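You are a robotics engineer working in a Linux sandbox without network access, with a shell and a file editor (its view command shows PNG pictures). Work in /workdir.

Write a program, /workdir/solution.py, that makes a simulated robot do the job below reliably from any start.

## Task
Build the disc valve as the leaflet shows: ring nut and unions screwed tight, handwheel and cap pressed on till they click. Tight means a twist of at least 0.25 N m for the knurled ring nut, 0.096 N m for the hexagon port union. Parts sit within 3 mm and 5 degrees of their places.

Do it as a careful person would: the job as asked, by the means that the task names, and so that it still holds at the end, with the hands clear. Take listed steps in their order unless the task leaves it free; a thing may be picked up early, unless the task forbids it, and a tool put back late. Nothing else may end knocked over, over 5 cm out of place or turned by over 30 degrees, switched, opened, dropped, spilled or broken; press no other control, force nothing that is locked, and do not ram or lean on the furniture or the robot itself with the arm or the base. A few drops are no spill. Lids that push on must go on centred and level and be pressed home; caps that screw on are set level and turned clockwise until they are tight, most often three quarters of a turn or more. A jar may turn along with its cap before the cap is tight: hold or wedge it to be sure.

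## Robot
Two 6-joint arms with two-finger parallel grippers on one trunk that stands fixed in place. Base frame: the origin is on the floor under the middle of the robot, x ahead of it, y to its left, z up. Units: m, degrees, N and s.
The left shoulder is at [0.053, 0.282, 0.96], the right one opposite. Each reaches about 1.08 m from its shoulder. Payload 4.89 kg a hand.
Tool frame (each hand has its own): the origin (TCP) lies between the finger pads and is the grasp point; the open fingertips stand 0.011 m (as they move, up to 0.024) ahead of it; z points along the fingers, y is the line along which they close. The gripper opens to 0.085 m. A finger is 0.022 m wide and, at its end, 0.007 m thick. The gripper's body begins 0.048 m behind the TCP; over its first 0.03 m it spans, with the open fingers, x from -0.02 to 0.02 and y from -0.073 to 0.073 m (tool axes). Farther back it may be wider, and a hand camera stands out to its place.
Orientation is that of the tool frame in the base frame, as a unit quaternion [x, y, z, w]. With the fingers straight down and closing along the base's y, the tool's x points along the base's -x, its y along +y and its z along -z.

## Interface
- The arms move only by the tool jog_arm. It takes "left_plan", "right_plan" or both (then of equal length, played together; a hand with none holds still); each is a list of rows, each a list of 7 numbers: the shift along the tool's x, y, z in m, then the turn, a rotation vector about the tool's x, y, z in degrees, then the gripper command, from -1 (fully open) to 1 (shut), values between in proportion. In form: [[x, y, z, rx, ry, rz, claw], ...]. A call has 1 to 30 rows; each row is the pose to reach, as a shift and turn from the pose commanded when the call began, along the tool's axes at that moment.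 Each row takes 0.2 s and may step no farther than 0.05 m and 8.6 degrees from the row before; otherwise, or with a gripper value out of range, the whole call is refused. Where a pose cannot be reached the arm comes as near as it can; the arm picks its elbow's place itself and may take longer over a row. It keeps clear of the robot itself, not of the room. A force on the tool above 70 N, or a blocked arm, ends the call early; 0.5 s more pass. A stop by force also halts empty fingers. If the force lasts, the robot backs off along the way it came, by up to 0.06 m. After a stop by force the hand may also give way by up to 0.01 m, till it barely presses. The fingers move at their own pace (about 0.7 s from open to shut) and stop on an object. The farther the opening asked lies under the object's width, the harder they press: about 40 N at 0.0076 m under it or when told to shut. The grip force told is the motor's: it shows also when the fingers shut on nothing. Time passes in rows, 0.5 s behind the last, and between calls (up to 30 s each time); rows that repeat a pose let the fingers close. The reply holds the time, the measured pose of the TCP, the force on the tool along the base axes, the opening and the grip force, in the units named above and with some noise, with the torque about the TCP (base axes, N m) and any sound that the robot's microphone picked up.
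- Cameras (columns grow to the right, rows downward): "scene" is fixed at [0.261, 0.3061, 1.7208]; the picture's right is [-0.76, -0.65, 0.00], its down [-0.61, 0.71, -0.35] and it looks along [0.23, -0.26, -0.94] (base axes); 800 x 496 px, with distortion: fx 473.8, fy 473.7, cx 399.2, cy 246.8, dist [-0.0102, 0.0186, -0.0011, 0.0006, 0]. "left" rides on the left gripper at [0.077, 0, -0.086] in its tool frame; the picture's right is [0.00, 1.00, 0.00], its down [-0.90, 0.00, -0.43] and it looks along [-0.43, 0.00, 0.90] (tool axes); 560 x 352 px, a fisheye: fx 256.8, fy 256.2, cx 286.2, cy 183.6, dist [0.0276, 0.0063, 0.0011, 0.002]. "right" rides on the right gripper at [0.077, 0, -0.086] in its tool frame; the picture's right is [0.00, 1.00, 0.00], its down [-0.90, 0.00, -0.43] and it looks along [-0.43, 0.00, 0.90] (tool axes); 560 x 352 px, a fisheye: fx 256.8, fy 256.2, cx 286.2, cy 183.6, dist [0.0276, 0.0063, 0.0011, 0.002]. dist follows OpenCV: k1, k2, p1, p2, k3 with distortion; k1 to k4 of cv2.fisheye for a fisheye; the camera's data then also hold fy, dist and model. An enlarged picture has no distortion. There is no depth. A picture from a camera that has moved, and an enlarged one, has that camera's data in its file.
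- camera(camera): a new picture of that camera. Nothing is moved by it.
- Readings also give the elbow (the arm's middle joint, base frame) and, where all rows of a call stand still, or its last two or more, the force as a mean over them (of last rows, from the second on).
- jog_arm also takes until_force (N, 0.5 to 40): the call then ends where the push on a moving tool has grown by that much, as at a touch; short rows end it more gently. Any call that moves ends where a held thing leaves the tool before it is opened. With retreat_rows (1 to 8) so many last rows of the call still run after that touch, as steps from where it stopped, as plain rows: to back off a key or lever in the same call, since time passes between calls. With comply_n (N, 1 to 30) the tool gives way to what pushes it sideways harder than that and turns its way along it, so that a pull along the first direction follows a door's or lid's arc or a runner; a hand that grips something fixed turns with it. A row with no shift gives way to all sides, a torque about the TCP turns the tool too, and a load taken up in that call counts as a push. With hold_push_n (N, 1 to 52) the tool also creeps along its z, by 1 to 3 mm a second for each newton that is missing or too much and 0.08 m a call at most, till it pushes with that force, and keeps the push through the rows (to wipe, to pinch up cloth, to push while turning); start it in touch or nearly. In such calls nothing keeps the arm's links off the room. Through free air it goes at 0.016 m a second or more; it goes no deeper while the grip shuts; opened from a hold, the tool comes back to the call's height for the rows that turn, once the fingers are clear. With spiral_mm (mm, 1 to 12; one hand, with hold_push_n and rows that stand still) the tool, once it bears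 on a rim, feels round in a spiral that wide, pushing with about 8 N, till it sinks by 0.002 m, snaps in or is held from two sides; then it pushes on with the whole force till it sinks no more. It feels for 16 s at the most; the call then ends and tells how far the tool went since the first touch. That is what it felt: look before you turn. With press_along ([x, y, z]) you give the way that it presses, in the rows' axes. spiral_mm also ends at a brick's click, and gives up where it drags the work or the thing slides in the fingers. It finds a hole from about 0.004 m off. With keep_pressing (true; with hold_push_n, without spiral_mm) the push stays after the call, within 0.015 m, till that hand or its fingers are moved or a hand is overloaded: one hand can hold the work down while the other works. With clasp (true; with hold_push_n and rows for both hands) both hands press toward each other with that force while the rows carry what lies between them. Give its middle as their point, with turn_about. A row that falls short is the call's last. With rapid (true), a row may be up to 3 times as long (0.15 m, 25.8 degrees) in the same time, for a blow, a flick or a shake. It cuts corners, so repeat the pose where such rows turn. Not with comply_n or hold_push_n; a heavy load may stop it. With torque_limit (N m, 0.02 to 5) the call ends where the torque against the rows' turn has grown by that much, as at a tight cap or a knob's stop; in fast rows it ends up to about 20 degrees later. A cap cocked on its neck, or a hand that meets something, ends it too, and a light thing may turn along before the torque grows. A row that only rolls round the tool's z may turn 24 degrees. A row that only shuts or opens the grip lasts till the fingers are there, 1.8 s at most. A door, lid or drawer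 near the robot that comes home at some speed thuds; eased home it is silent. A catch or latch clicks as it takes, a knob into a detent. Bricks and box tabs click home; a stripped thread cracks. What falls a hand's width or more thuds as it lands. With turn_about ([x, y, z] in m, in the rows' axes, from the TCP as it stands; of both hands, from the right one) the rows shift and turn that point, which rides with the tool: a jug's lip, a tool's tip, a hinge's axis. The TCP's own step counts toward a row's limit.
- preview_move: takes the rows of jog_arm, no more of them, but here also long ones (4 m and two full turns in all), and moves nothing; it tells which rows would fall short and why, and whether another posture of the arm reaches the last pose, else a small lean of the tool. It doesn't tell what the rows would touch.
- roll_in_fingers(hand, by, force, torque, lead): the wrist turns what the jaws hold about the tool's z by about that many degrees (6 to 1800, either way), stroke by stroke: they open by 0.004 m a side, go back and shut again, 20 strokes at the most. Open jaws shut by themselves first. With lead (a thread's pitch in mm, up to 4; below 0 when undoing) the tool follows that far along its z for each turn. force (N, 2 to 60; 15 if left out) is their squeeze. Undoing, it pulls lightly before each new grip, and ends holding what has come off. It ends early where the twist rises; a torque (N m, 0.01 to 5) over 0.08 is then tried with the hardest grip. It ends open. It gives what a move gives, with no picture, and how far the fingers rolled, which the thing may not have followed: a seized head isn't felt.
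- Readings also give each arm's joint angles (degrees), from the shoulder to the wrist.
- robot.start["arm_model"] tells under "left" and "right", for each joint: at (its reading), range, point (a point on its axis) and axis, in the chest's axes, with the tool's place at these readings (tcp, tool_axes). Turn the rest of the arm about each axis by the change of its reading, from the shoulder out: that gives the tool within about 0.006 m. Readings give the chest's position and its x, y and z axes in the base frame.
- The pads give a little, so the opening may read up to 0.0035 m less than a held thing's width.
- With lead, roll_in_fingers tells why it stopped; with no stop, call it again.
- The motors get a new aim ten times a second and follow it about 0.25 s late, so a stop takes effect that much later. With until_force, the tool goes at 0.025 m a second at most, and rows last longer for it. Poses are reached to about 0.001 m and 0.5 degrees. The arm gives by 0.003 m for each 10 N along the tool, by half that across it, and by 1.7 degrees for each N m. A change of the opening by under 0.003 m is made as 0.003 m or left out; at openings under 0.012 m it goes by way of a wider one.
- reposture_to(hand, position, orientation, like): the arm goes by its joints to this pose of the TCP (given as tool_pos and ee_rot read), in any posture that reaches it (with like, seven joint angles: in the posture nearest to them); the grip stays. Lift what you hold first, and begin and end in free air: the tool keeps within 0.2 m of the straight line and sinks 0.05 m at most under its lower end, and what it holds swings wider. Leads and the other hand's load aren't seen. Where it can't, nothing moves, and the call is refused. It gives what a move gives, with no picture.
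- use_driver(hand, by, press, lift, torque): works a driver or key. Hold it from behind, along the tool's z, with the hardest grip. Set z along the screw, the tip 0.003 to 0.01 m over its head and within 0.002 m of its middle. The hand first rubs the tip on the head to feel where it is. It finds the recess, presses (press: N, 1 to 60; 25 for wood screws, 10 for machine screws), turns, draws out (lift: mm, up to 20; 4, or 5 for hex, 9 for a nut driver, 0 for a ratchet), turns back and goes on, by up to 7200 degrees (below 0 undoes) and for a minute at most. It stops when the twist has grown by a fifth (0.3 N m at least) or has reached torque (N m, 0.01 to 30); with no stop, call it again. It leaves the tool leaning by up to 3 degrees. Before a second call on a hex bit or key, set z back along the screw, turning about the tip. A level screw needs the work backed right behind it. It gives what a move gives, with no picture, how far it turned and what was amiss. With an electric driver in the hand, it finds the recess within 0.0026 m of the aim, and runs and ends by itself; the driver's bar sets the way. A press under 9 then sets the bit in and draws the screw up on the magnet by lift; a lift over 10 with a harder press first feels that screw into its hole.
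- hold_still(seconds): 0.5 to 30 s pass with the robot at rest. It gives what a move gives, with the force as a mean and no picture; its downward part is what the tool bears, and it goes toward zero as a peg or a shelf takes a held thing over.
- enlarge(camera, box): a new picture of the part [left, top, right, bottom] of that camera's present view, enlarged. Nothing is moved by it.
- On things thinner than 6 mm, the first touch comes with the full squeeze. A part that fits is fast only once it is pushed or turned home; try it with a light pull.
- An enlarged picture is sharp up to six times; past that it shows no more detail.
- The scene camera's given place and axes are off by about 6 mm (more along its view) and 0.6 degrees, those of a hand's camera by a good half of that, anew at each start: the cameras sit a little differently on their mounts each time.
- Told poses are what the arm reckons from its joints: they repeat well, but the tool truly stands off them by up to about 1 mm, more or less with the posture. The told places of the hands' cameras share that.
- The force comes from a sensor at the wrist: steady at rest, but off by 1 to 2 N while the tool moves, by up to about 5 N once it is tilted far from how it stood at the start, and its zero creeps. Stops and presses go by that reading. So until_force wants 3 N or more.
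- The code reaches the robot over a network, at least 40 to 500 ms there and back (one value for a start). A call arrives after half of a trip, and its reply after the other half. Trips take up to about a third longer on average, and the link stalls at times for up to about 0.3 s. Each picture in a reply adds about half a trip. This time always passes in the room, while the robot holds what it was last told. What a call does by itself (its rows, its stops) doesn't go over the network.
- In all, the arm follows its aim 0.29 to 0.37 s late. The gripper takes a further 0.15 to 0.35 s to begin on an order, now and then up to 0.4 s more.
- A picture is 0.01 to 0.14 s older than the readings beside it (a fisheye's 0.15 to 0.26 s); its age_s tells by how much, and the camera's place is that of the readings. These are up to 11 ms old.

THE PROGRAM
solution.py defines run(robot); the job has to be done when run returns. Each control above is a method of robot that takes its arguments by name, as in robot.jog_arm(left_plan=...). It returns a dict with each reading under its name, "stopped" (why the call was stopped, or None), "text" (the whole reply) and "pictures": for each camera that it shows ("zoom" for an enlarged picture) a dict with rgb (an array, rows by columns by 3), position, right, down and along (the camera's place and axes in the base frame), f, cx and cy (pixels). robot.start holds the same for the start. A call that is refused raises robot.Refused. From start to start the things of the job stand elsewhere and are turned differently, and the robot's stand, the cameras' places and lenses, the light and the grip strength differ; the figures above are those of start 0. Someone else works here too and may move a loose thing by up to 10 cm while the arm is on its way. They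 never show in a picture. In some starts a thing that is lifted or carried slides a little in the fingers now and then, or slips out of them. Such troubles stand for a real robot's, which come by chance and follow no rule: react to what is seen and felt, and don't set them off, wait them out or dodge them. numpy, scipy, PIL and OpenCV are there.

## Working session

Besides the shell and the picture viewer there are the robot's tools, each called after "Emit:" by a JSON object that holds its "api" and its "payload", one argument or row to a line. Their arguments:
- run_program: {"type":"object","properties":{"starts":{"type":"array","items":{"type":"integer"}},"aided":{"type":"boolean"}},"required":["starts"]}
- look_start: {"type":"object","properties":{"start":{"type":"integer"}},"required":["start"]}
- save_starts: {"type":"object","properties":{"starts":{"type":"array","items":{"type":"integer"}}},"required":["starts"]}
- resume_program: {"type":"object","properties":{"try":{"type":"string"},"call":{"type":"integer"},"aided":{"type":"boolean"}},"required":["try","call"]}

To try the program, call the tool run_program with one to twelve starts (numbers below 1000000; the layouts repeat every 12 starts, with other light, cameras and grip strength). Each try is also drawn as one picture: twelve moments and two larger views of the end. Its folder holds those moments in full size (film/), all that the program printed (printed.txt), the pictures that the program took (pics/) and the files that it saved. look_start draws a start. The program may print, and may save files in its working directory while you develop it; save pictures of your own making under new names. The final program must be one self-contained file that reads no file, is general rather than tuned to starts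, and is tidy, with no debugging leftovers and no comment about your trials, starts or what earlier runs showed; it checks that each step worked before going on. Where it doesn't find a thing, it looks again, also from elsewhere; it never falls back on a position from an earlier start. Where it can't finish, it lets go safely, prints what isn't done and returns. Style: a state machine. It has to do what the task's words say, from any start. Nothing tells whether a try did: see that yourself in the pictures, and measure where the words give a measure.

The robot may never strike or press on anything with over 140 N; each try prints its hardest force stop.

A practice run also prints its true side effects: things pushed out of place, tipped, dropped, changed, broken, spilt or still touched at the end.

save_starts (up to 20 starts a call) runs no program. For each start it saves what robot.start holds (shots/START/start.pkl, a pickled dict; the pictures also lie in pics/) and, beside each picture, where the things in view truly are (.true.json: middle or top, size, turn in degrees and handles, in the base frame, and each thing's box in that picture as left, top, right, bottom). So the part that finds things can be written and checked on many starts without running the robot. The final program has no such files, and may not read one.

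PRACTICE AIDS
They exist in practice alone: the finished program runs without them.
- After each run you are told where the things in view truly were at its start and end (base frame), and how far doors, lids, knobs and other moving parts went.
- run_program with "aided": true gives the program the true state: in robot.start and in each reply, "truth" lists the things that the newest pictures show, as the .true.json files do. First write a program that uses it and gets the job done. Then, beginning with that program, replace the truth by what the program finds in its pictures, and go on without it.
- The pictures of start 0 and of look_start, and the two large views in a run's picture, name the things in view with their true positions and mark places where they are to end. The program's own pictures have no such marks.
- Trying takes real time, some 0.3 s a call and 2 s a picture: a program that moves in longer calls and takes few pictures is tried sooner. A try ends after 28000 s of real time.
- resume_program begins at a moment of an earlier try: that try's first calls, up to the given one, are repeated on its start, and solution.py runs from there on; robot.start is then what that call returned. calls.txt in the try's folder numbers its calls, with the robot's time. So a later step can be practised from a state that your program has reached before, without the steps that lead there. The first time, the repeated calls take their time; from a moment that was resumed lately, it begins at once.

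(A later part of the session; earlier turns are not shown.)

```bash
cd /workdir; wc -l src/*.py; cat dev/mk.sh; cat dev/ed.py; cat dev/hook.py
```

```text
   122 src/a_base.py
    78 src/b_kin.py
   291 src/c_shapes.py
   311 src/d_vision.py
    79 src/e_parts.py
   181 src/f_hand.py
   222 src/g_bench.py
   302 src/h_plan.py
   444 src/i_job.py
  2030 total
#!/bin/sh
# mk.sh            -> dev build with hooks ; mk.sh final ; mk.sh RUN CALL -> resume build
cd /workdir
if [ "$1" = final ]; then cat src/*.py > solution.py; else cat src/*.py dev/hook.py > solution.py; fi
if [ -n "$2" ]; then echo "RESUME=('$1',$2)" >> solution.py; fi
python3 -m py_compile solution.py && wc -l solution.py
def sub(p,*pairs):
    s=open('/workdir/'+p).read()
    for a,b in pairs:
        assert s.count(a)==1,(p,a,s.count(a)); s=s.replace(a,b)
    open('/workdir/'+p,'w').write(s)


# ================= DEV HOOKS =================
import pickle,time,os,resource,sys
np.set_printoptions(precision=1,suppress=True,linewidth=200)
_KINDS={k.name:k for k in FIXTURES+SMALL_THINGS}; _SHAPES={id(k.shape):k.name for k in _KINDS.values()}
_G=dict(calls=0,clock=0,n=0,truth={},job=None,t0=time.time()); _LOG=open('log.txt','w',buffering=1)
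_TN={'seat':'white valve seat','spindle':'slotted valve spindle','bearing':'bronze thrust bearing','bonnet':'brass valve bonnet','ring nut':'knurled ring nut','handwheel':'red valve handwheel','cap':'white handwheel cap','port union':'hexagon port union','valve body':'blue valve body'}
def _log(*a): print('%6.1f'%_G['clock'],*a,file=_LOG)
class _Spy:
    def __init__(s,r): s.r=r; s.start=r.start; s.Refused=r.Refused
    def __getattr__(s,n):
        f=getattr(s.r,n)
        def g(**k):
            r=f(**k); _G['calls']+=1; _G['clock']=r.get('clock',_G['clock'])
            for t in r.get('truth',[]): _G['truth'].setdefault(t['name'],{})[_G['calls']]=[u for u in r['truth'] if u['name']==t['name']]
            ex=[l for l in r.get('text','').split('\n') if l.startswith('heard')]
            if r.get('stopped') or ex: _log('   !',n,(r.get('stopped') or '')[:110],*ex)
            return r
        return g
class _P(pickle.Pickler):
    def persistent_id(s,o):
        if isinstance(o,Kind): return ('k',o.name)
        if id(o) in _SHAPES: return ('s',_SHAPES[id(o)])
        if isinstance(o,_Spy): return ('r',)
        if isinstance(o,type) and o.__name__ in _CL: return ('c',o.__name__)
_CL=('Pose','Job','Hand','Linkage','Bench','Thing','Planner','Grasp','Balls','Gripper','Slab')
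def _enc(o,memo):
    if isinstance(o,Kind): return ('@k',o.name)
    if id(o) in _SHAPES: return ('@s',_SHAPES[id(o)])
    if isinstance(o,_Spy): return ('@r',)
    if type(o).__name__ in _CL:
        if id(o) not in memo: memo[id(o)]=None; memo[id(o)]=(type(o).__name__,{k:_enc(v,memo) for k,v in vars(o).items() if k!='lens'})
        return ('@o',id(o))
    if type(o) in (list,tuple): return type(o)(_enc(v,memo) for v in o)
    return o
def _dec(o,memo,made,spy):
    if type(o) is tuple and o and isinstance(o[0],str) and o[0][:1]=='@':
        if o[0]=='@k': return _KINDS[o[1]]
        if o[0]=='@s': return _KINDS[o[1]].shape
        if o[0]=='@r': return spy
        if o[1] not in made:
            c,d=memo[o[1]]; x=made[o[1]]=object.__new__(globals()[c]); vars(x).update({k:_dec(v,memo,made,spy) for k,v in d.items()})
        return made[o[1]]
    if type(o) in (list,tuple): return type(o)(_dec(v,memo,made,spy) for v in o)
    return o
def _err(kind,mid):
    T=_G['truth'].get(_TN.get(kind.name),{}).get(_G['calls'])
    if not T: return ''
    t=min(T,key=lambda t:norm(mid-t['centre'])); return ' true d%s tilt %s'%((mid-t['centre'])*1000,t['tilt'])
def _draw(views,shape,pose,others,tag):
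    ims=[]
    for v in views:
        im=np.ascontiguousarray(v.rgb[...,::-1]).clip(0,255).astype(np.uint8); pts,n=v.visible_edges(shape,pose,others)
        if len(pts):
            _,w=v.match(pts,n,1.5)
            for p,k in zip(v.project(pts),w): cv2.circle(im,tuple(np.round(p*16).astype(int)),12,(0,255,0) if k>0.3 else (255,0,255),-1,cv2.LINE_AA,4)
        ims.append(im)
    im=np.hstack(ims); cv2.putText(im,tag,(5,22),0,.6,(0,255,255),2); _G['n']+=1; cv2.imwrite('f%03d.jpg'%_G['n'],im,[1,80]); return 'f%03d'%_G['n']
_last=[None]; _bf=best_fit; _rf=refine
def best_fit(shape,guesses,views,blurs,slack,others=()):
    r=_bf(shape,guesses,views,blurs,slack,others); _last[0]=(views,shape,r[0],others,r[1]); return r
def refine(shape,pose,views,blurs,slack,others=()):
    r=_rf(shape,pose,views,blurs,slack,others); _last[0]=(views,shape,r[0],others,r[1])
    if sys._getframe(1).f_code.co_name in('pick','calibrate'):
        _log('   ',sys._getframe(1).f_code.co_name,'%.2f'%r[1],(r[0].p-pose.p)*1000,_draw(views,shape,r[0],others,'%.2f'%r[1]))
    return r
def _wrap(c,n,after):
    f=getattr(c,n)
    def g(s,*a,**k):
        pre=getattr(getattr(s,'hand',None),'held',None),getattr(getattr(s,'body',None),'pose',None)
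        r=f(s,*a,**k); after(s,r,pre,*a); return r
    g.__name__=n; setattr(c,n,g)
def _pic(tag): v,sh,p,o,sc=_last[0]; return '%.2f '%sc+_draw(v,sh,p,o,tag+' %.2f'%sc)
_wrap(Bench,'follow_body',lambda s,r,pre,*a:_log('    body',r,_pic('body'),(_last[0][2].p-pre[1].p)*1000,'%.1f'%heading(_last[0][2].R[:,0]),_err(BODY,s.body.pose.p+.019*UP)))
def _fp(s,r,pre,part,*a):
    P=s.body.pose.inv@_last[0][2]; _log('    part',r,_pic(part.kind.name),P.p*1000,'tilt %.1f spin %.0f'%(angle(P.z,UP),heading(P.R[:,0])),_err(part.kind,_last[0][2]@part.shape.middle))
_wrap(Bench,'follow_part',_fp)
_wrap(Bench,'close_fit',lambda s,r,pre,t,views,*a:_log('    close %.2f'%r[1],_draw(views,t.shape,r[0],s.solids(t),'close %.2f'%r[1]),'moved',(r[0]@t.shape.middle-t.middle)*1000,'tilt %.0f foot %.1f'%(angle(r[0].z,UP),((r[0]@t.shape.skin)[:,2].min()-s.top)*1000),_err(t.kind,r[0]@t.shape.middle)))
def _ih(s,r,pre):
    h=s.hand; m=h.load.middle; _log('    held',r,_pic('held'),(h.held@m-pre[0]@m)*1000,'%.1f deg w %.1f'%(angle(h.held.z,pre[0].z),h.opening*1000),_err(s.kind,h.pose@h.held@m))
_wrap(Job,'look_in_hand',_ih)
def _ts(s,r,pre,views,c,reach,kinds,*a):
    if kinds is SUPPORTS or kinds is FIXTURES and len(views)>1: return
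    _log('    stock',', '.join('%s %s'%(t.kind.name[-6:],'%.0f'%(t.score*100) if t.pose else 'LOST') for t in s.loose))
    im=np.ascontiguousarray(views[0].rgb[...,::-1]).clip(0,255).astype(np.uint8)
    for t in s.loose:
        if t.pose:
            for p in views[0].project(views[0].visible_edges(t.shape,t.pose,())[0]): cv2.circle(im,tuple(np.round(p*16).astype(int)),10,(0,255,0),-1,cv2.LINE_AA,4)
    _G['n']+=1; cv2.imwrite('f%03d.jpg'%_G['n'],im,[1,80]); _log('    f%03d'%_G['n'])
_wrap(Bench,'take_stock',_ts)
def _pl(s,r,pre,t,site): g=r[0]; _log('    plan w%.0f+%.0f lean %.0f'%(g.width*1e3,(g.opening-g.width)*1e3,angle(g.tool.z,-UP)),'fit' if r[1] is None else 'rest tilt %.0f'%angle(r[1].z,UP))
_wrap(Planner,'plan',_pl)
_wrap(Hand,'feel_towards',lambda s,r,pre,goal,f:_log('    feel',r,(s.pose.p-goal.p)*1000,'F',s.force))
_pl0=Hand.play
def _play(s,poses,**o):
    y=s.yaw; r=_pl0(s,poses,**o); who=sys._getframe(1).f_code.co_name
    if 'hold_push_n' in o or who=='twist_to': _log('    %s'%who,r,'yaw %.1f>%.1f z %.1f F'%(y,s.yaw,(s.pose.p[2]-.74)*1000),s.force,'T %.3f w %.1f'%(s.twist,s.opening*1000))
    elif not r and 'until_force' not in o: _log('    short',who,sys._getframe(2).f_code.co_name,np.array(poses[-1].gap(s.pose))*[1000,1])
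    return r
Hand.play=_play
_sm=solve_mount
def solve_mount(*a):
    r=_sm(*a); _log('    mount',r[0].p*1000,r[1].p*1000,'rms %.2f'%r[2]); return r
def _state(n):
    f=getattr(Job,n)
    def g(s):
        if n not in('choose',):
            _log('==',n,s.todo[0][0].name if s.todo else '','call',_G['calls'],'real %.0f'%(time.time()-_G['t0']),'rss %d'%(resource.getrusage(0).ru_maxrss/1024))
            if s.calibrated:
                memo={}; root=_enc(s,memo); os.makedirs('st',exist_ok=True); pickle.dump((n,root,memo,_G['n']),open('st_%04d.pkl'%_G['calls'],'wb'))
        try: return f(s)
        except Trouble as e: _log('TROUBLE',e); raise
    g.__name__=n; setattr(Job,n,g)
for _n in 'find_body calibrate survey choose inspect pick set_down place check screw line_up tighten press recover finish give_up'.split(): _state(_n)
def run(robot):
    spy=_Spy(robot)
    if robot.start.get('clock',1)>0 and RESUME:
        n,root,memo,_G['n']=pickle.load(open('/workdir/runs/%s/st_%04d.pkl'%RESUME,'rb')); _G['calls']=RESUME[1]
        job=_dec(root,memo,{},spy); D=spy.r.camera(camera=job.hand.side)['pictures'][job.hand.side]; _G['calls']+=1
        for h in job.hands: h.lens=D
        if not hasattr(job,'helper'):
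            job.helper=[h for h in job.hands if h is not job.hand][0]; job.way_back=None; n={'tighten':'line_up'}.get(n,n); job.visits.clear()
        for h in job.hands: h.note(robot.start) if h.side+'_tool_pos' in robot.start else h.rest()
        job.visits[n]=max(job.visits[n]-1,0); job.run(getattr(job,n))
    else: job=Job(spy); job.run(job.find_body)
    print('clock',_G['clock'],'calls',_G['calls'],'real %.0f'%(time.time()-_G['t0']),'rss %d'%(resource.getrusage(0).ru_maxrss/1024))
RESUME=None
```

```bash
cd /workdir; cat src/i_job.py
```

```text
# ---------------------------------------------------------------- the job

class Job:
    """The state machine. A state does one thing, checks that it worked, and returns the next state."""

    MOST_VISITS = 16  # to one state within one step of the leaflet

    def __init__(self, robot):
        self.robot = robot
        self.hands = [Hand(robot, "left"), Hand(robot, "right")]
        self.hand = self.helper = self.bench = self.planner = None
        self.calibrated = False
        self.todo = list(STEPS)
        self.visits = collections.Counter()
        self.searches = 0  # surveys since the part was last seen
        self.part = self.grasp = None
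        self.rest = None  # where the held part is set down
        self.chances = 0  # how often it is still offered to the valve before that
        self.secured = False  # whether it has been felt to be tight or pressed home
        self.way_back = None  # of the other hand, while that is at the valve

    def run(self, state):
        while state:
            self.visits[state.__name__] += 1
            if self.visits[state.__name__] > self.MOST_VISITS:
                state = self.give_up
            try:
                state = state()
            except (Trouble, self.robot.Refused) as trouble:
                print(f"{state.__name__}: {trouble}")
                state = self.recover if state != self.give_up else None

    # ------------------------------------------------------------ helpers

    @property
    def kind(self):
        return self.todo[0][0]

    def site(self, height=0.0):
        """The point on the axis of the part's place, so many mm above the bench."""
        return self.bench.body.pose @ [self.todo[0][1], 0, height * MM]

    @property
    def height(self):
        """How high (mm) the foot of the part on the valve was last seen."""
        return self.part.pose.p[2] / MM

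    def across_body(self):
        """The yaw nearest the present one at which the camera has the body side on."""
        return self.hand.yaw + wrap(heading(self.bench.body.pose.R[:, 1]) - self.hand.yaw, 180)

    def holds(self):
        return self.hand.load and abs(self.hand.opening - self.grasp.width + 1.5 * MM) < 4 * MM

    def go(self, goal):
        require(way := self.planner.route(goal), "there is no free way for the hand")
        arrived = self.hand.play(way)
        require(self.holds() or not self.hand.load, f"the {self.kind.name} has left the fingers")
        require(arrived, "the hand was stopped on its way")

    def look_at_body(self):
        """Measures the body's pose anew; tells whether it was about where expected."""
        bench, hand = self.bench, self.hand
        if bench.follow_body(hand.view(bench.body.pose @ (24 * MM * UP), 0.076)):
            return True
        centre = bench.body.pose.p
        bench.take_stock([hand.map_view(centre, 0.19, 0.7 * MM)], centre, 0.13, [BODY])
        require(bench.body.pose, "the valve body is not where it was")
        return False

    def look_in_hand(self):
        """Measures how the part sits in the fingers, where it may have slid."""
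        hand, shape = self.hand, self.kind.shape
        middle = hand.held @ shape.middle
        view = hand.view(hand.pose @ middle, shape.size + 12 * MM)
        view.camera, view.blockers = hand.mount, [(gripper(hand.opening + 1 * MM), Pose())]
        slack = [1.5, 0.3, 1, 0.5, 2, 5]
        spun = [hand.held @ Pose(turn(UP, spin)) for spin in np.arange(0, shape.period or 1, 15)]
        held, score = best_fit(shape, spun, [view], FINE, slack)
        if score < self.kind.sure + 0.2 or held.gap(hand.held)[0] > 1 * MM:
            slid = [held.turned(turn([0, 1, 0], pitch), middle).shifted([x * MM, 0, z * MM])
                    for x, z, pitch in itertools.product((0, -4, 4), (0, 4, 9), (0, -12, 12))]
            held, score = best_fit(shape, slid, [view], [2.5] + FINE, [3, 0.3, 3, 0.5, 8, 8])
        hand.held = held
        return score > self.kind.sure

    def look_at_part(self, low, high):
        """Seeks the part on the valve, with its foot between these heights (mm)."""
        shape = self.kind.shape
        view = self.hand.view(self.site((low + high) / 2) + shape.middle, shape.size + (8 + (high - low) / 2) * MM)
        return self.bench.follow_part(self.part, view, self.todo[0][1], np.arange(low, high + 1, 2))

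    def plan_help(self, tools):
        """The first of the tool poses that lets the other hand get to the body, and that hand's way there."""
        self.helper.grip(0)
        for tool in tools[:6]:
            swept = [tool.shifted(24 * MM * UP)] + [tool @ Pose(turn(UP, degrees)) for degrees in (0, 20, 40)]
            if way := Planner(self.helper, self.bench, self.hand, swept).steadying():
                return tool, way
        return tools[0], None

    def withdraw_helper(self):
        """Takes the other hand back along the way that it came."""
        if self.way_back:
            helper, way = self.helper, self.way_back
            helper.rise(8 * MM)
            nearest = int(np.argmin([pose.gap(helper.pose)[0] for pose in way[:-1]]))
            require(helper.glide(way[nearest]) and helper.play(way[nearest:]), "the other hand cannot get back")
            self.way_back = None

    # ------------------------------------------------------------ states

    def find_body(self):
        """Looks down on each blue patch of the scene, then all along the bench, until the body shows."""
        first = self.robot.start
        ground = np.mean([first[hand.side + "_tool_pos"] for hand in self.hands], axis=0) - 0.3 * UP
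        for hand in self.hands:
            require(hand.glide(hand.pose.at_height(max(hand.pose.p[2], ground[2] + 0.4))), "a hand cannot rise")
        scene = self.robot.camera(camera="scene")["pictures"]["scene"]
        spots = blue_spots(overhead([scene], camera_of(scene), ground, 0.7, 3 * MM), ground[2] + 24 * MM)
        for spot in spots + [ground + [x, y, 0] for x in (-0.08, 0.17) for y in (0, -0.35, 0.35)]:
            spot = np.array([*spot[:2], ground[2]])
            hand, helper = sorted(self.hands, key=lambda hand: norm(spot - hand.linkage.points[0]))
            tool = hand.lookout(spot, heading(spot - hand.linkage.points[0]) + 40 * (self.visits["find_body"] - 1))
            if hand.linkage.solve([tool])[1][0] < 4:
                continue
            require(helper.park() and hand.glide(tool, 40 * MM, 2), "a hand was stopped on its way")
            view = hand.map_view(spot, 0.4, 1.5 * MM)
            body, score = seek_body(view, ground[2])
            if score > BODY.sure + 0.05:
                self.hand, self.helper, self.bench = hand, helper, Bench(body)
                self.bench.take_stock([view], body.p, 0.36, FIXTURES)
                self.planner = Planner(hand, self.bench, helper, [helper.pose])
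                return self.calibrate
        raise Trouble("the valve body is not in sight")

    def calibrate(self):
        """Finds how the camera sits on the hand, from views of the body from several sides."""
        hand, bench, sightings = self.hand, self.bench, []
        body, yaw = bench.body, hand.yaw + wrap(self.across_body() - hand.yaw, 90)
        for change, lean in ((0, 0), (0, 22), (0, -25), (105, 0), (-105, 0)):
            self.go(self.planner.viewpoint(body.middle, lean, 0.205, yaw + change, body))
            view = hand.view(body.middle, 0.085)
            pose, score = refine(body.shape, body.pose, [view], [4, 3, 2] + FINE, [20, 20, 20, 3, 3, 3])
            require(score > BODY.sure, "the valve body is not where it was")
            sightings.append((hand.pose, view.camera.inv @ pose))
        marks = np.array([[-60, 0, 24], [60, 0, 24], [0, 25, 24], [0, -25, 24]]) * MM
        mount, pose, error = solve_mount(hand.told_mount, sightings, marks)
        require(error < 0.4, "the views of the valve body disagree")
        hand.mount, bench.top, self.calibrated = mount, pose.p[2], True
        body.pose = Pose(turn(UP, heading(pose.R[:, 0])), pose.p)
        return self.survey

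    def survey(self):
        """Maps the bench from two lookouts; while that finds nothing, from ever other ones."""
        bench, hand, searches = self.bench, self.hand, self.searches
        self.searches += 1
        centre = np.array([*np.mean(bench.footholds, axis=0), bench.top]) + 0.12 * (searches > 1) * level(137 * searches)
        yaw = heading(centre - hand.linkage.points[0]) - 45 + 50 * searches
        views = []
        for change, aside in ((0, -0.08), (90, 0.08)):
            self.go(self.planner.lookout(centre, yaw + change, aside))
            views.append(hand.map_view(centre, 0.32, 0.65 * MM))
        if searches % 3 == 2:
            bench.decoys.clear()
        bench.align(views[0], [BODY])
        bench.take_stock(views[:1], centre, 0.32, SUPPORTS)
        bench.align(views[1], SUPPORTS)
        bench.take_stock(views, centre, 0.32, FIXTURES)
        bench.take_stock(views, centre, 0.32, SMALL_THINGS, [kind for kind, _ in self.todo],
                         SUPPORTS if searches else BOARDS)
        return self.choose

    def choose(self):
        """Decides what the present step needs next."""
        bench = self.bench
        if not self.todo:
            return self.finish
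        if not bench.body.pose:
            return self.survey
        if self.hand.load:
            return self.place if self.chances else self.set_down
        if self.part in bench.fitted:
            return self.check
        found = [thing for thing in bench.loose if thing.kind is self.kind and thing.pose]
        if found and self.part not in found:
            self.part = max(found, key=lambda thing: thing.score)
        return self.inspect if found else self.survey

    def inspect(self):
        """Measures the part from two sides and plans how to take it."""
        hand, part, views = self.hand, self.part, []
        for lean in (-22, 8):
            self.go(self.planner.viewpoint(part.middle, lean, 0.19, hand.yaw, part))
            views.append(hand.map_view(part.middle, 0.055, 0.22 * MM))
        pose, score = self.bench.close_fit(part, views, 25 * MM)
        if score < part.kind.sure + 0.1 or not self.bench.rests(part, pose):
            self.bench.decoys.append((part.kind, part.pose))
            part.pose = None
            raise Trouble(f"the {part.kind.name} is not where it was")
        off_centre = norm(pose @ part.shape.middle - part.middle) > 15 * MM
        part.pose, self.searches = pose, 0
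        if off_centre:
            return self.inspect
        if norm(pose.p - self.site(self.kind.home)) < 2 * MM and angle(pose.z, UP) < 4:
            self.bench.move(part, self.bench.fitted, self.bench.body.pose.inv @ pose)
            return self.check
        self.bench.follow_neighbours(part, views)
        self.grasp, rest = self.planner.plan(part, self.site())
        self.rest, self.chances = (rest, 0) if rest else (pose, 3)
        return self.pick

    def pick(self):
        """Takes the part, after a last look that it has not been moved."""
        hand, part, grasp, others = self.hand, self.part, self.grasp, self.bench.solids(self.part)
        hand.grip(grasp.opening)
        self.go(grasp.hover)
        view = hand.view(part.middle, part.shape.size + 10 * MM)
        pose, score = refine(part.shape, part.pose, [view], FINE, [0.4, 0.4, 0.2, 0.3, 0.3, 1], others)
        shown = len(view.visible_edges(part.shape, part.pose, others)[0]) > 40
        if shown and (score < part.kind.sure or pose.gap(part.pose)[0] > 2 * MM):
            return self.inspect
        hand.feel_towards(grasp.tool, 6)
        require(hand.pose.gap(grasp.tool)[0] < 2 * MM, f"the fingers met something above the {part.kind.name}")
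        hand.load, hand.held = part.shape, hand.pose.inv @ part.pose
        hand.grip(0)
        require(self.holds(), f"the fingers did not shut on the {part.kind.name}")
        self.bench.move(part)
        return self.choose

    def set_down(self):
        """Leaves the held part where it can be taken in a better way."""
        hand, shape, planner = self.hand, self.kind.shape, self.planner
        tool = self.rest @ hand.held.inv
        self.go(tool.shifted(25 * MM * UP))
        if self.look_in_hand():
            corrected = hand.carrying(self.rest, tool.R)
            if planner.is_free([corrected], self.bench.solids(), -1 * MM):
                tool = corrected
        require(hand.glide(tool.shifted(12 * MM * UP), 5 * MM), "the hand was stopped on its way")
        hand.feel_towards(tool.shifted(-2 * MM * UP), 4)
        require(self.holds(), f"the {self.kind.name} has left the fingers")
        pose = hand.pose @ hand.held
        if angle(pose.z, UP) < 30:
            pose = Pose(turn_onto(pose.z, UP) @ pose.R, [*pose.p[:2], (pose @ shape.skin)[:, 2].min()])
        hand.let_go(self.grasp.width + 12 * MM)
        hand.rise(40 * MM)
        self.bench.move(self.part, self.bench.loose, pose)
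        return self.inspect

    def place(self):
        """Lines the held part up over its place and lowers it there."""
        hand, kind, planner = self.hand, self.kind, self.planner
        self.chances, hand.clicks = self.chances - 1, 0
        yaw, stroke = self.across_body(), 0
        if kind.pitch:
            yaw, stroke = planner.sweep(self.site(kind.home) + hand.held.p[2] * UP, self.grasp.width)
        fitting = lambda: planner.fitting(kind, self.site(), hand.held, self.grasp.width, yaw)
        for _ in range(4):
            require(tool := fitting(), f"the {kind.name} cannot be fitted as it is held")
            self.go(tool.shifted((kind.entry + 12) * MM * UP))
            if not self.look_in_hand():
                return self.choose
            if self.look_at_body() and fitting() and np.less(tool.gap(fitting()), (4 * MM, 4)).all():
                break
        else:
            raise Trouble(f"the {kind.name} does not stay lined up")
        tool = fitting()
        require(hand.glide(tool.shifted((kind.entry + 3) * MM * UP), 5 * MM, 1), "the hand was stopped on its way")
        beyond = 0 if kind in (SEAT, BEARING) else 2
        hand.feel_towards(tool.shifted((kind.let_go - beyond) * MM * UP), 9)
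        require(self.holds(), f"the {kind.name} has left the fingers")
        if hand.pose.p[2] - tool.p[2] > (kind.let_go + 1.5) * MM:
            print(f"place: the {kind.name} does not go in")
            hand.glide(tool.shifted((kind.entry + 12) * MM * UP), 8 * MM)
            return self.choose
        if kind.pitch:
            stroke -= abs(wrap(hand.yaw - yaw))
            hand.play([hand.pose.turned(turn(UP, -degrees), hand.pose @ hand.held.p)
                       for degrees in np.arange(8, stroke + 9, 8)[:-1]] or [hand.pose], hold_push_n=4, torque_limit=0.1)
        self.leave_on_valve(kind.home if kind in (SEAT, BEARING) else kind.let_go)
        hand.rise(12 * MM)
        return self.check

    def leave_on_valve(self, height):
        self.hand.let_go(self.grasp.width + (5.5 if self.kind is UNION else 9) * MM)
        self.bench.move(self.part, self.bench.fitted, Pose(None, [self.todo[0][1], 0, height * MM]))
        self.secured = False

    def check(self):
        """Looks how the part sits on the valve, and decides whether the step is done."""
        bench, kind = self.bench, self.kind
        yaw = self.across_body() + 180 * (self.visits["check"] > 3)
        self.go(self.planner.viewpoint(self.site(kind.home) + kind.shape.middle, 0, 0.18 + kind.shape.height / 2,
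                                       yaw, bench.body, *bench.fitted))
        if not self.look_at_body():
            return self.check
        if not (self.look_at_part(kind.home - 1, kind.home + 6) or self.look_at_part(kind.home + 7, kind.entry + 2)):
            bench.move(self.part, bench.loose, bench.body.pose @ self.part.pose)
            return self.inspect
        above = self.height - kind.home
        if kind.pitch:
            done, remedy = self.secured and above < 2, self.screw if above < 7 else None
        elif kind in (HANDWHEEL, CAP):
            done, remedy = self.secured and above < (3 if self.hand.clicks else 1.5), self.press
        else:
            done, remedy = above < 1.5 and angle(self.part.pose.z, UP) < 4, self.press if kind.press else None
        if done:
            self.todo.pop(0)
            self.visits.clear()
            self.part = None
            return self.choose
        if remedy and (self.visits["check"] % 5 or above < 2):
            return remedy
        bench.move(self.part, bench.loose, bench.body.pose @ self.part.pose)
        return self.inspect

    def screw(self):
        """Runs the part down its thread, stroke by stroke, until it stalls on its seat."""
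        hand, kind = self.hand, self.kind
        width, tips = kind.hold[0] * MM, kind.hold[1] * MM + tip_reach(kind.hold[0] * MM)
        opening, idle_strokes = width + (5.5 if kind is UNION else 10) * MM, 0
        yaw, stroke = self.planner.sweep(self.site(kind.home) + tips * UP, opening)
        grasp = lambda: Pose(tool_axes(yaw), self.site(self.height) + tips * UP)
        hand.grip(opening)
        self.go(grasp().shifted(12 * MM * UP))
        while idle_strokes < 3:
            before = self.height
            require(hand.glide(grasp().shifted(8 * MM * UP), 5 * MM) and not hand.feel_towards(grasp(), 8),
                    f"the fingers met something above the {kind.name}")
            hand.grip(0)
            require(abs(hand.opening - width) < 4 * MM, f"the fingers did not shut on the {kind.name}")
            last = (before - kind.home) / kind.pitch * 360 < stroke + 120
            stalled = not hand.play(hand.rolls(stroke, 7 if last else 15), hold_push_n=4, torque_limit=0.09)
            hand.grip(opening)
            hand.rise(13 * MM)
            back = hand.rolls(20 - (yaw - hand.yaw + 20) % 360, 22)
            require(hand.play(back + back[-1:] * 2), "the hand was stopped in turning")
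            if not (self.look_at_body() and self.look_at_part(before - 2, before)):
                return self.check
            sank = before - self.height > 0.3 * kind.pitch * stroke / 360
            if self.height < kind.home + 1 and (stalled or not sank):
                return self.line_up
            idle_strokes += not sank
        return self.check

    def line_up(self):
        """Brings the fingers over the seated part's grip. For the nut, the other hand holds the body down."""
        hand, helper, kind, body = self.hand, self.helper, self.kind, self.bench.body.pose
        width, tips = (size * MM for size in kind.wrench)
        along = heading(body.R[:, 0])
        yaws = along + (heading(self.part.pose.R[:, 0]) + np.arange(0, 360, 60) if kind is UNION
                        else 15 + np.arange(0, 360, 30))
        hand.grip(width + (7 if kind is UNION else 10) * MM)
        tools = self.planner.uprights(self.site(self.height) + (tips + tip_reach(width)) * UP,
                                      sorted(yaws, key=lambda yaw: abs(wrap(yaw - 15 - along, 180))),
                                      hand.opening, self.part)
        tool, way = self.plan_help(tools) if kind is NUT else (tools[0], None)
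        self.grasp = Grasp(tool, width, hand.opening, tool.shifted(24 * MM * UP))
        self.go(self.grasp.hover)
        if way:
            self.way_back = way[::-1] + [helper.pose] * 3
            require(helper.play(way), "the other hand was stopped on its way")
            helper.tare()
            require(helper.feel_towards(way[-1].shifted(-12 * MM * UP), 4) and helper.bear_down(20, keep_pressing=True),
                    "the other hand does not bear on the valve body")
        return self.tighten

    def tighten(self):
        """Gives the seated part its full twist, measured at the wrist.

        Where the body is not held and may turn along, the hand pushes it onto the bench meanwhile.
        """
        hand, kind, grasp = self.hand, self.kind, self.grasp
        hand.tare(4)
        require(not hand.feel_towards(grasp.tool, 8), f"the fingers met something above the {kind.name}")
        hand.grip(0)
        require(abs(hand.opening - grasp.width) < 3 * MM, f"the fingers did not shut on the {kind.name}")
        if self.way_back or kind is UNION and self.visits["tighten"] == 1:
            self.secured = hand.twist_to(kind.twist)
        else:
            self.secured = hand.twist_to(kind.twist, hold_push_n=12 if kind is NUT else 7)
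        hand.grip(grasp.opening)
        self.withdraw_helper()
        hand.rise(20 * MM)
        return self.check

    def press(self):
        """Pushes the part home with the fingertips, harder at each try."""
        hand, (opening, force) = self.hand, self.kind.press
        hand.grip(opening * MM)
        top = self.site(self.height) + (self.kind.shape.height + tip_reach(hand.opening)) * UP
        tool = self.planner.uprights(top, self.across_body() + np.array([0, 180, 90, 270]), hand.opening,
                                     self.bench.body, *self.bench.fitted)[0]
        self.go(tool.shifted(8 * MM * UP))
        hand.tare()
        require(hand.feel_towards(tool.shifted(-4 * MM * UP), 4) and abs(hand.pose.p[2] - top[2]) < 3 * MM,
                f"the top of the {self.kind.name} was not felt")
        hand.bear_down(min(force * (0.8 + 0.2 * self.visits["press"]), 42))
        hand.rise(15 * MM)
        self.secured = hand.clicks > 0 or self.visits["press"] > 2
        return self.check

    def recover(self):
        """Gets the hands clear after trouble, and finds out what has become of the part."""
        hand, bench = self.hand, self.bench
        if not self.calibrated:
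            return self.find_body
        hand.rest()
        if hand.load and not self.holds():
            over_site = bench.body.pose and norm((hand.pose @ hand.held.p - self.site())[:2]) < 6 * MM
            if over_site:
                self.leave_on_valve(self.kind.let_go)
            else:
                hand.let_go(hand.opening + 6 * MM)
                bench.move(self.part, bench.loose)
        elif not hand.load and hand.claw == 1:
            hand.grip(hand.opening + 6 * MM)
        self.withdraw_helper()
        hand.rise(40 * MM)
        return self.survey

    def finish(self):
        self.hand.glide(self.hand.pose.at_height(self.bench.top + 0.25))
        print("The valve is built.")

    def give_up(self):
        """Lets go of the part on the bench, clears the hand and tells what is left to do."""
        print("Not done:", ", ".join(kind.name for kind, _ in self.todo))
        hand = self.hand
        if hand and hand.load:
            tool = self.rest @ hand.held.inv
            self.go(tool.shifted(25 * MM * UP))
            hand.feel_towards(tool.shifted(-5 * MM * UP), 4)
        if hand:
            hand.let_go(hand.opening + 8 * MM)
            hand.glide(hand.pose.at_height(max(hand.pose.p[2], self.bench.top + 0.25)))


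def run(robot):
    job = Job(robot)
    job.run(job.find_body)
```

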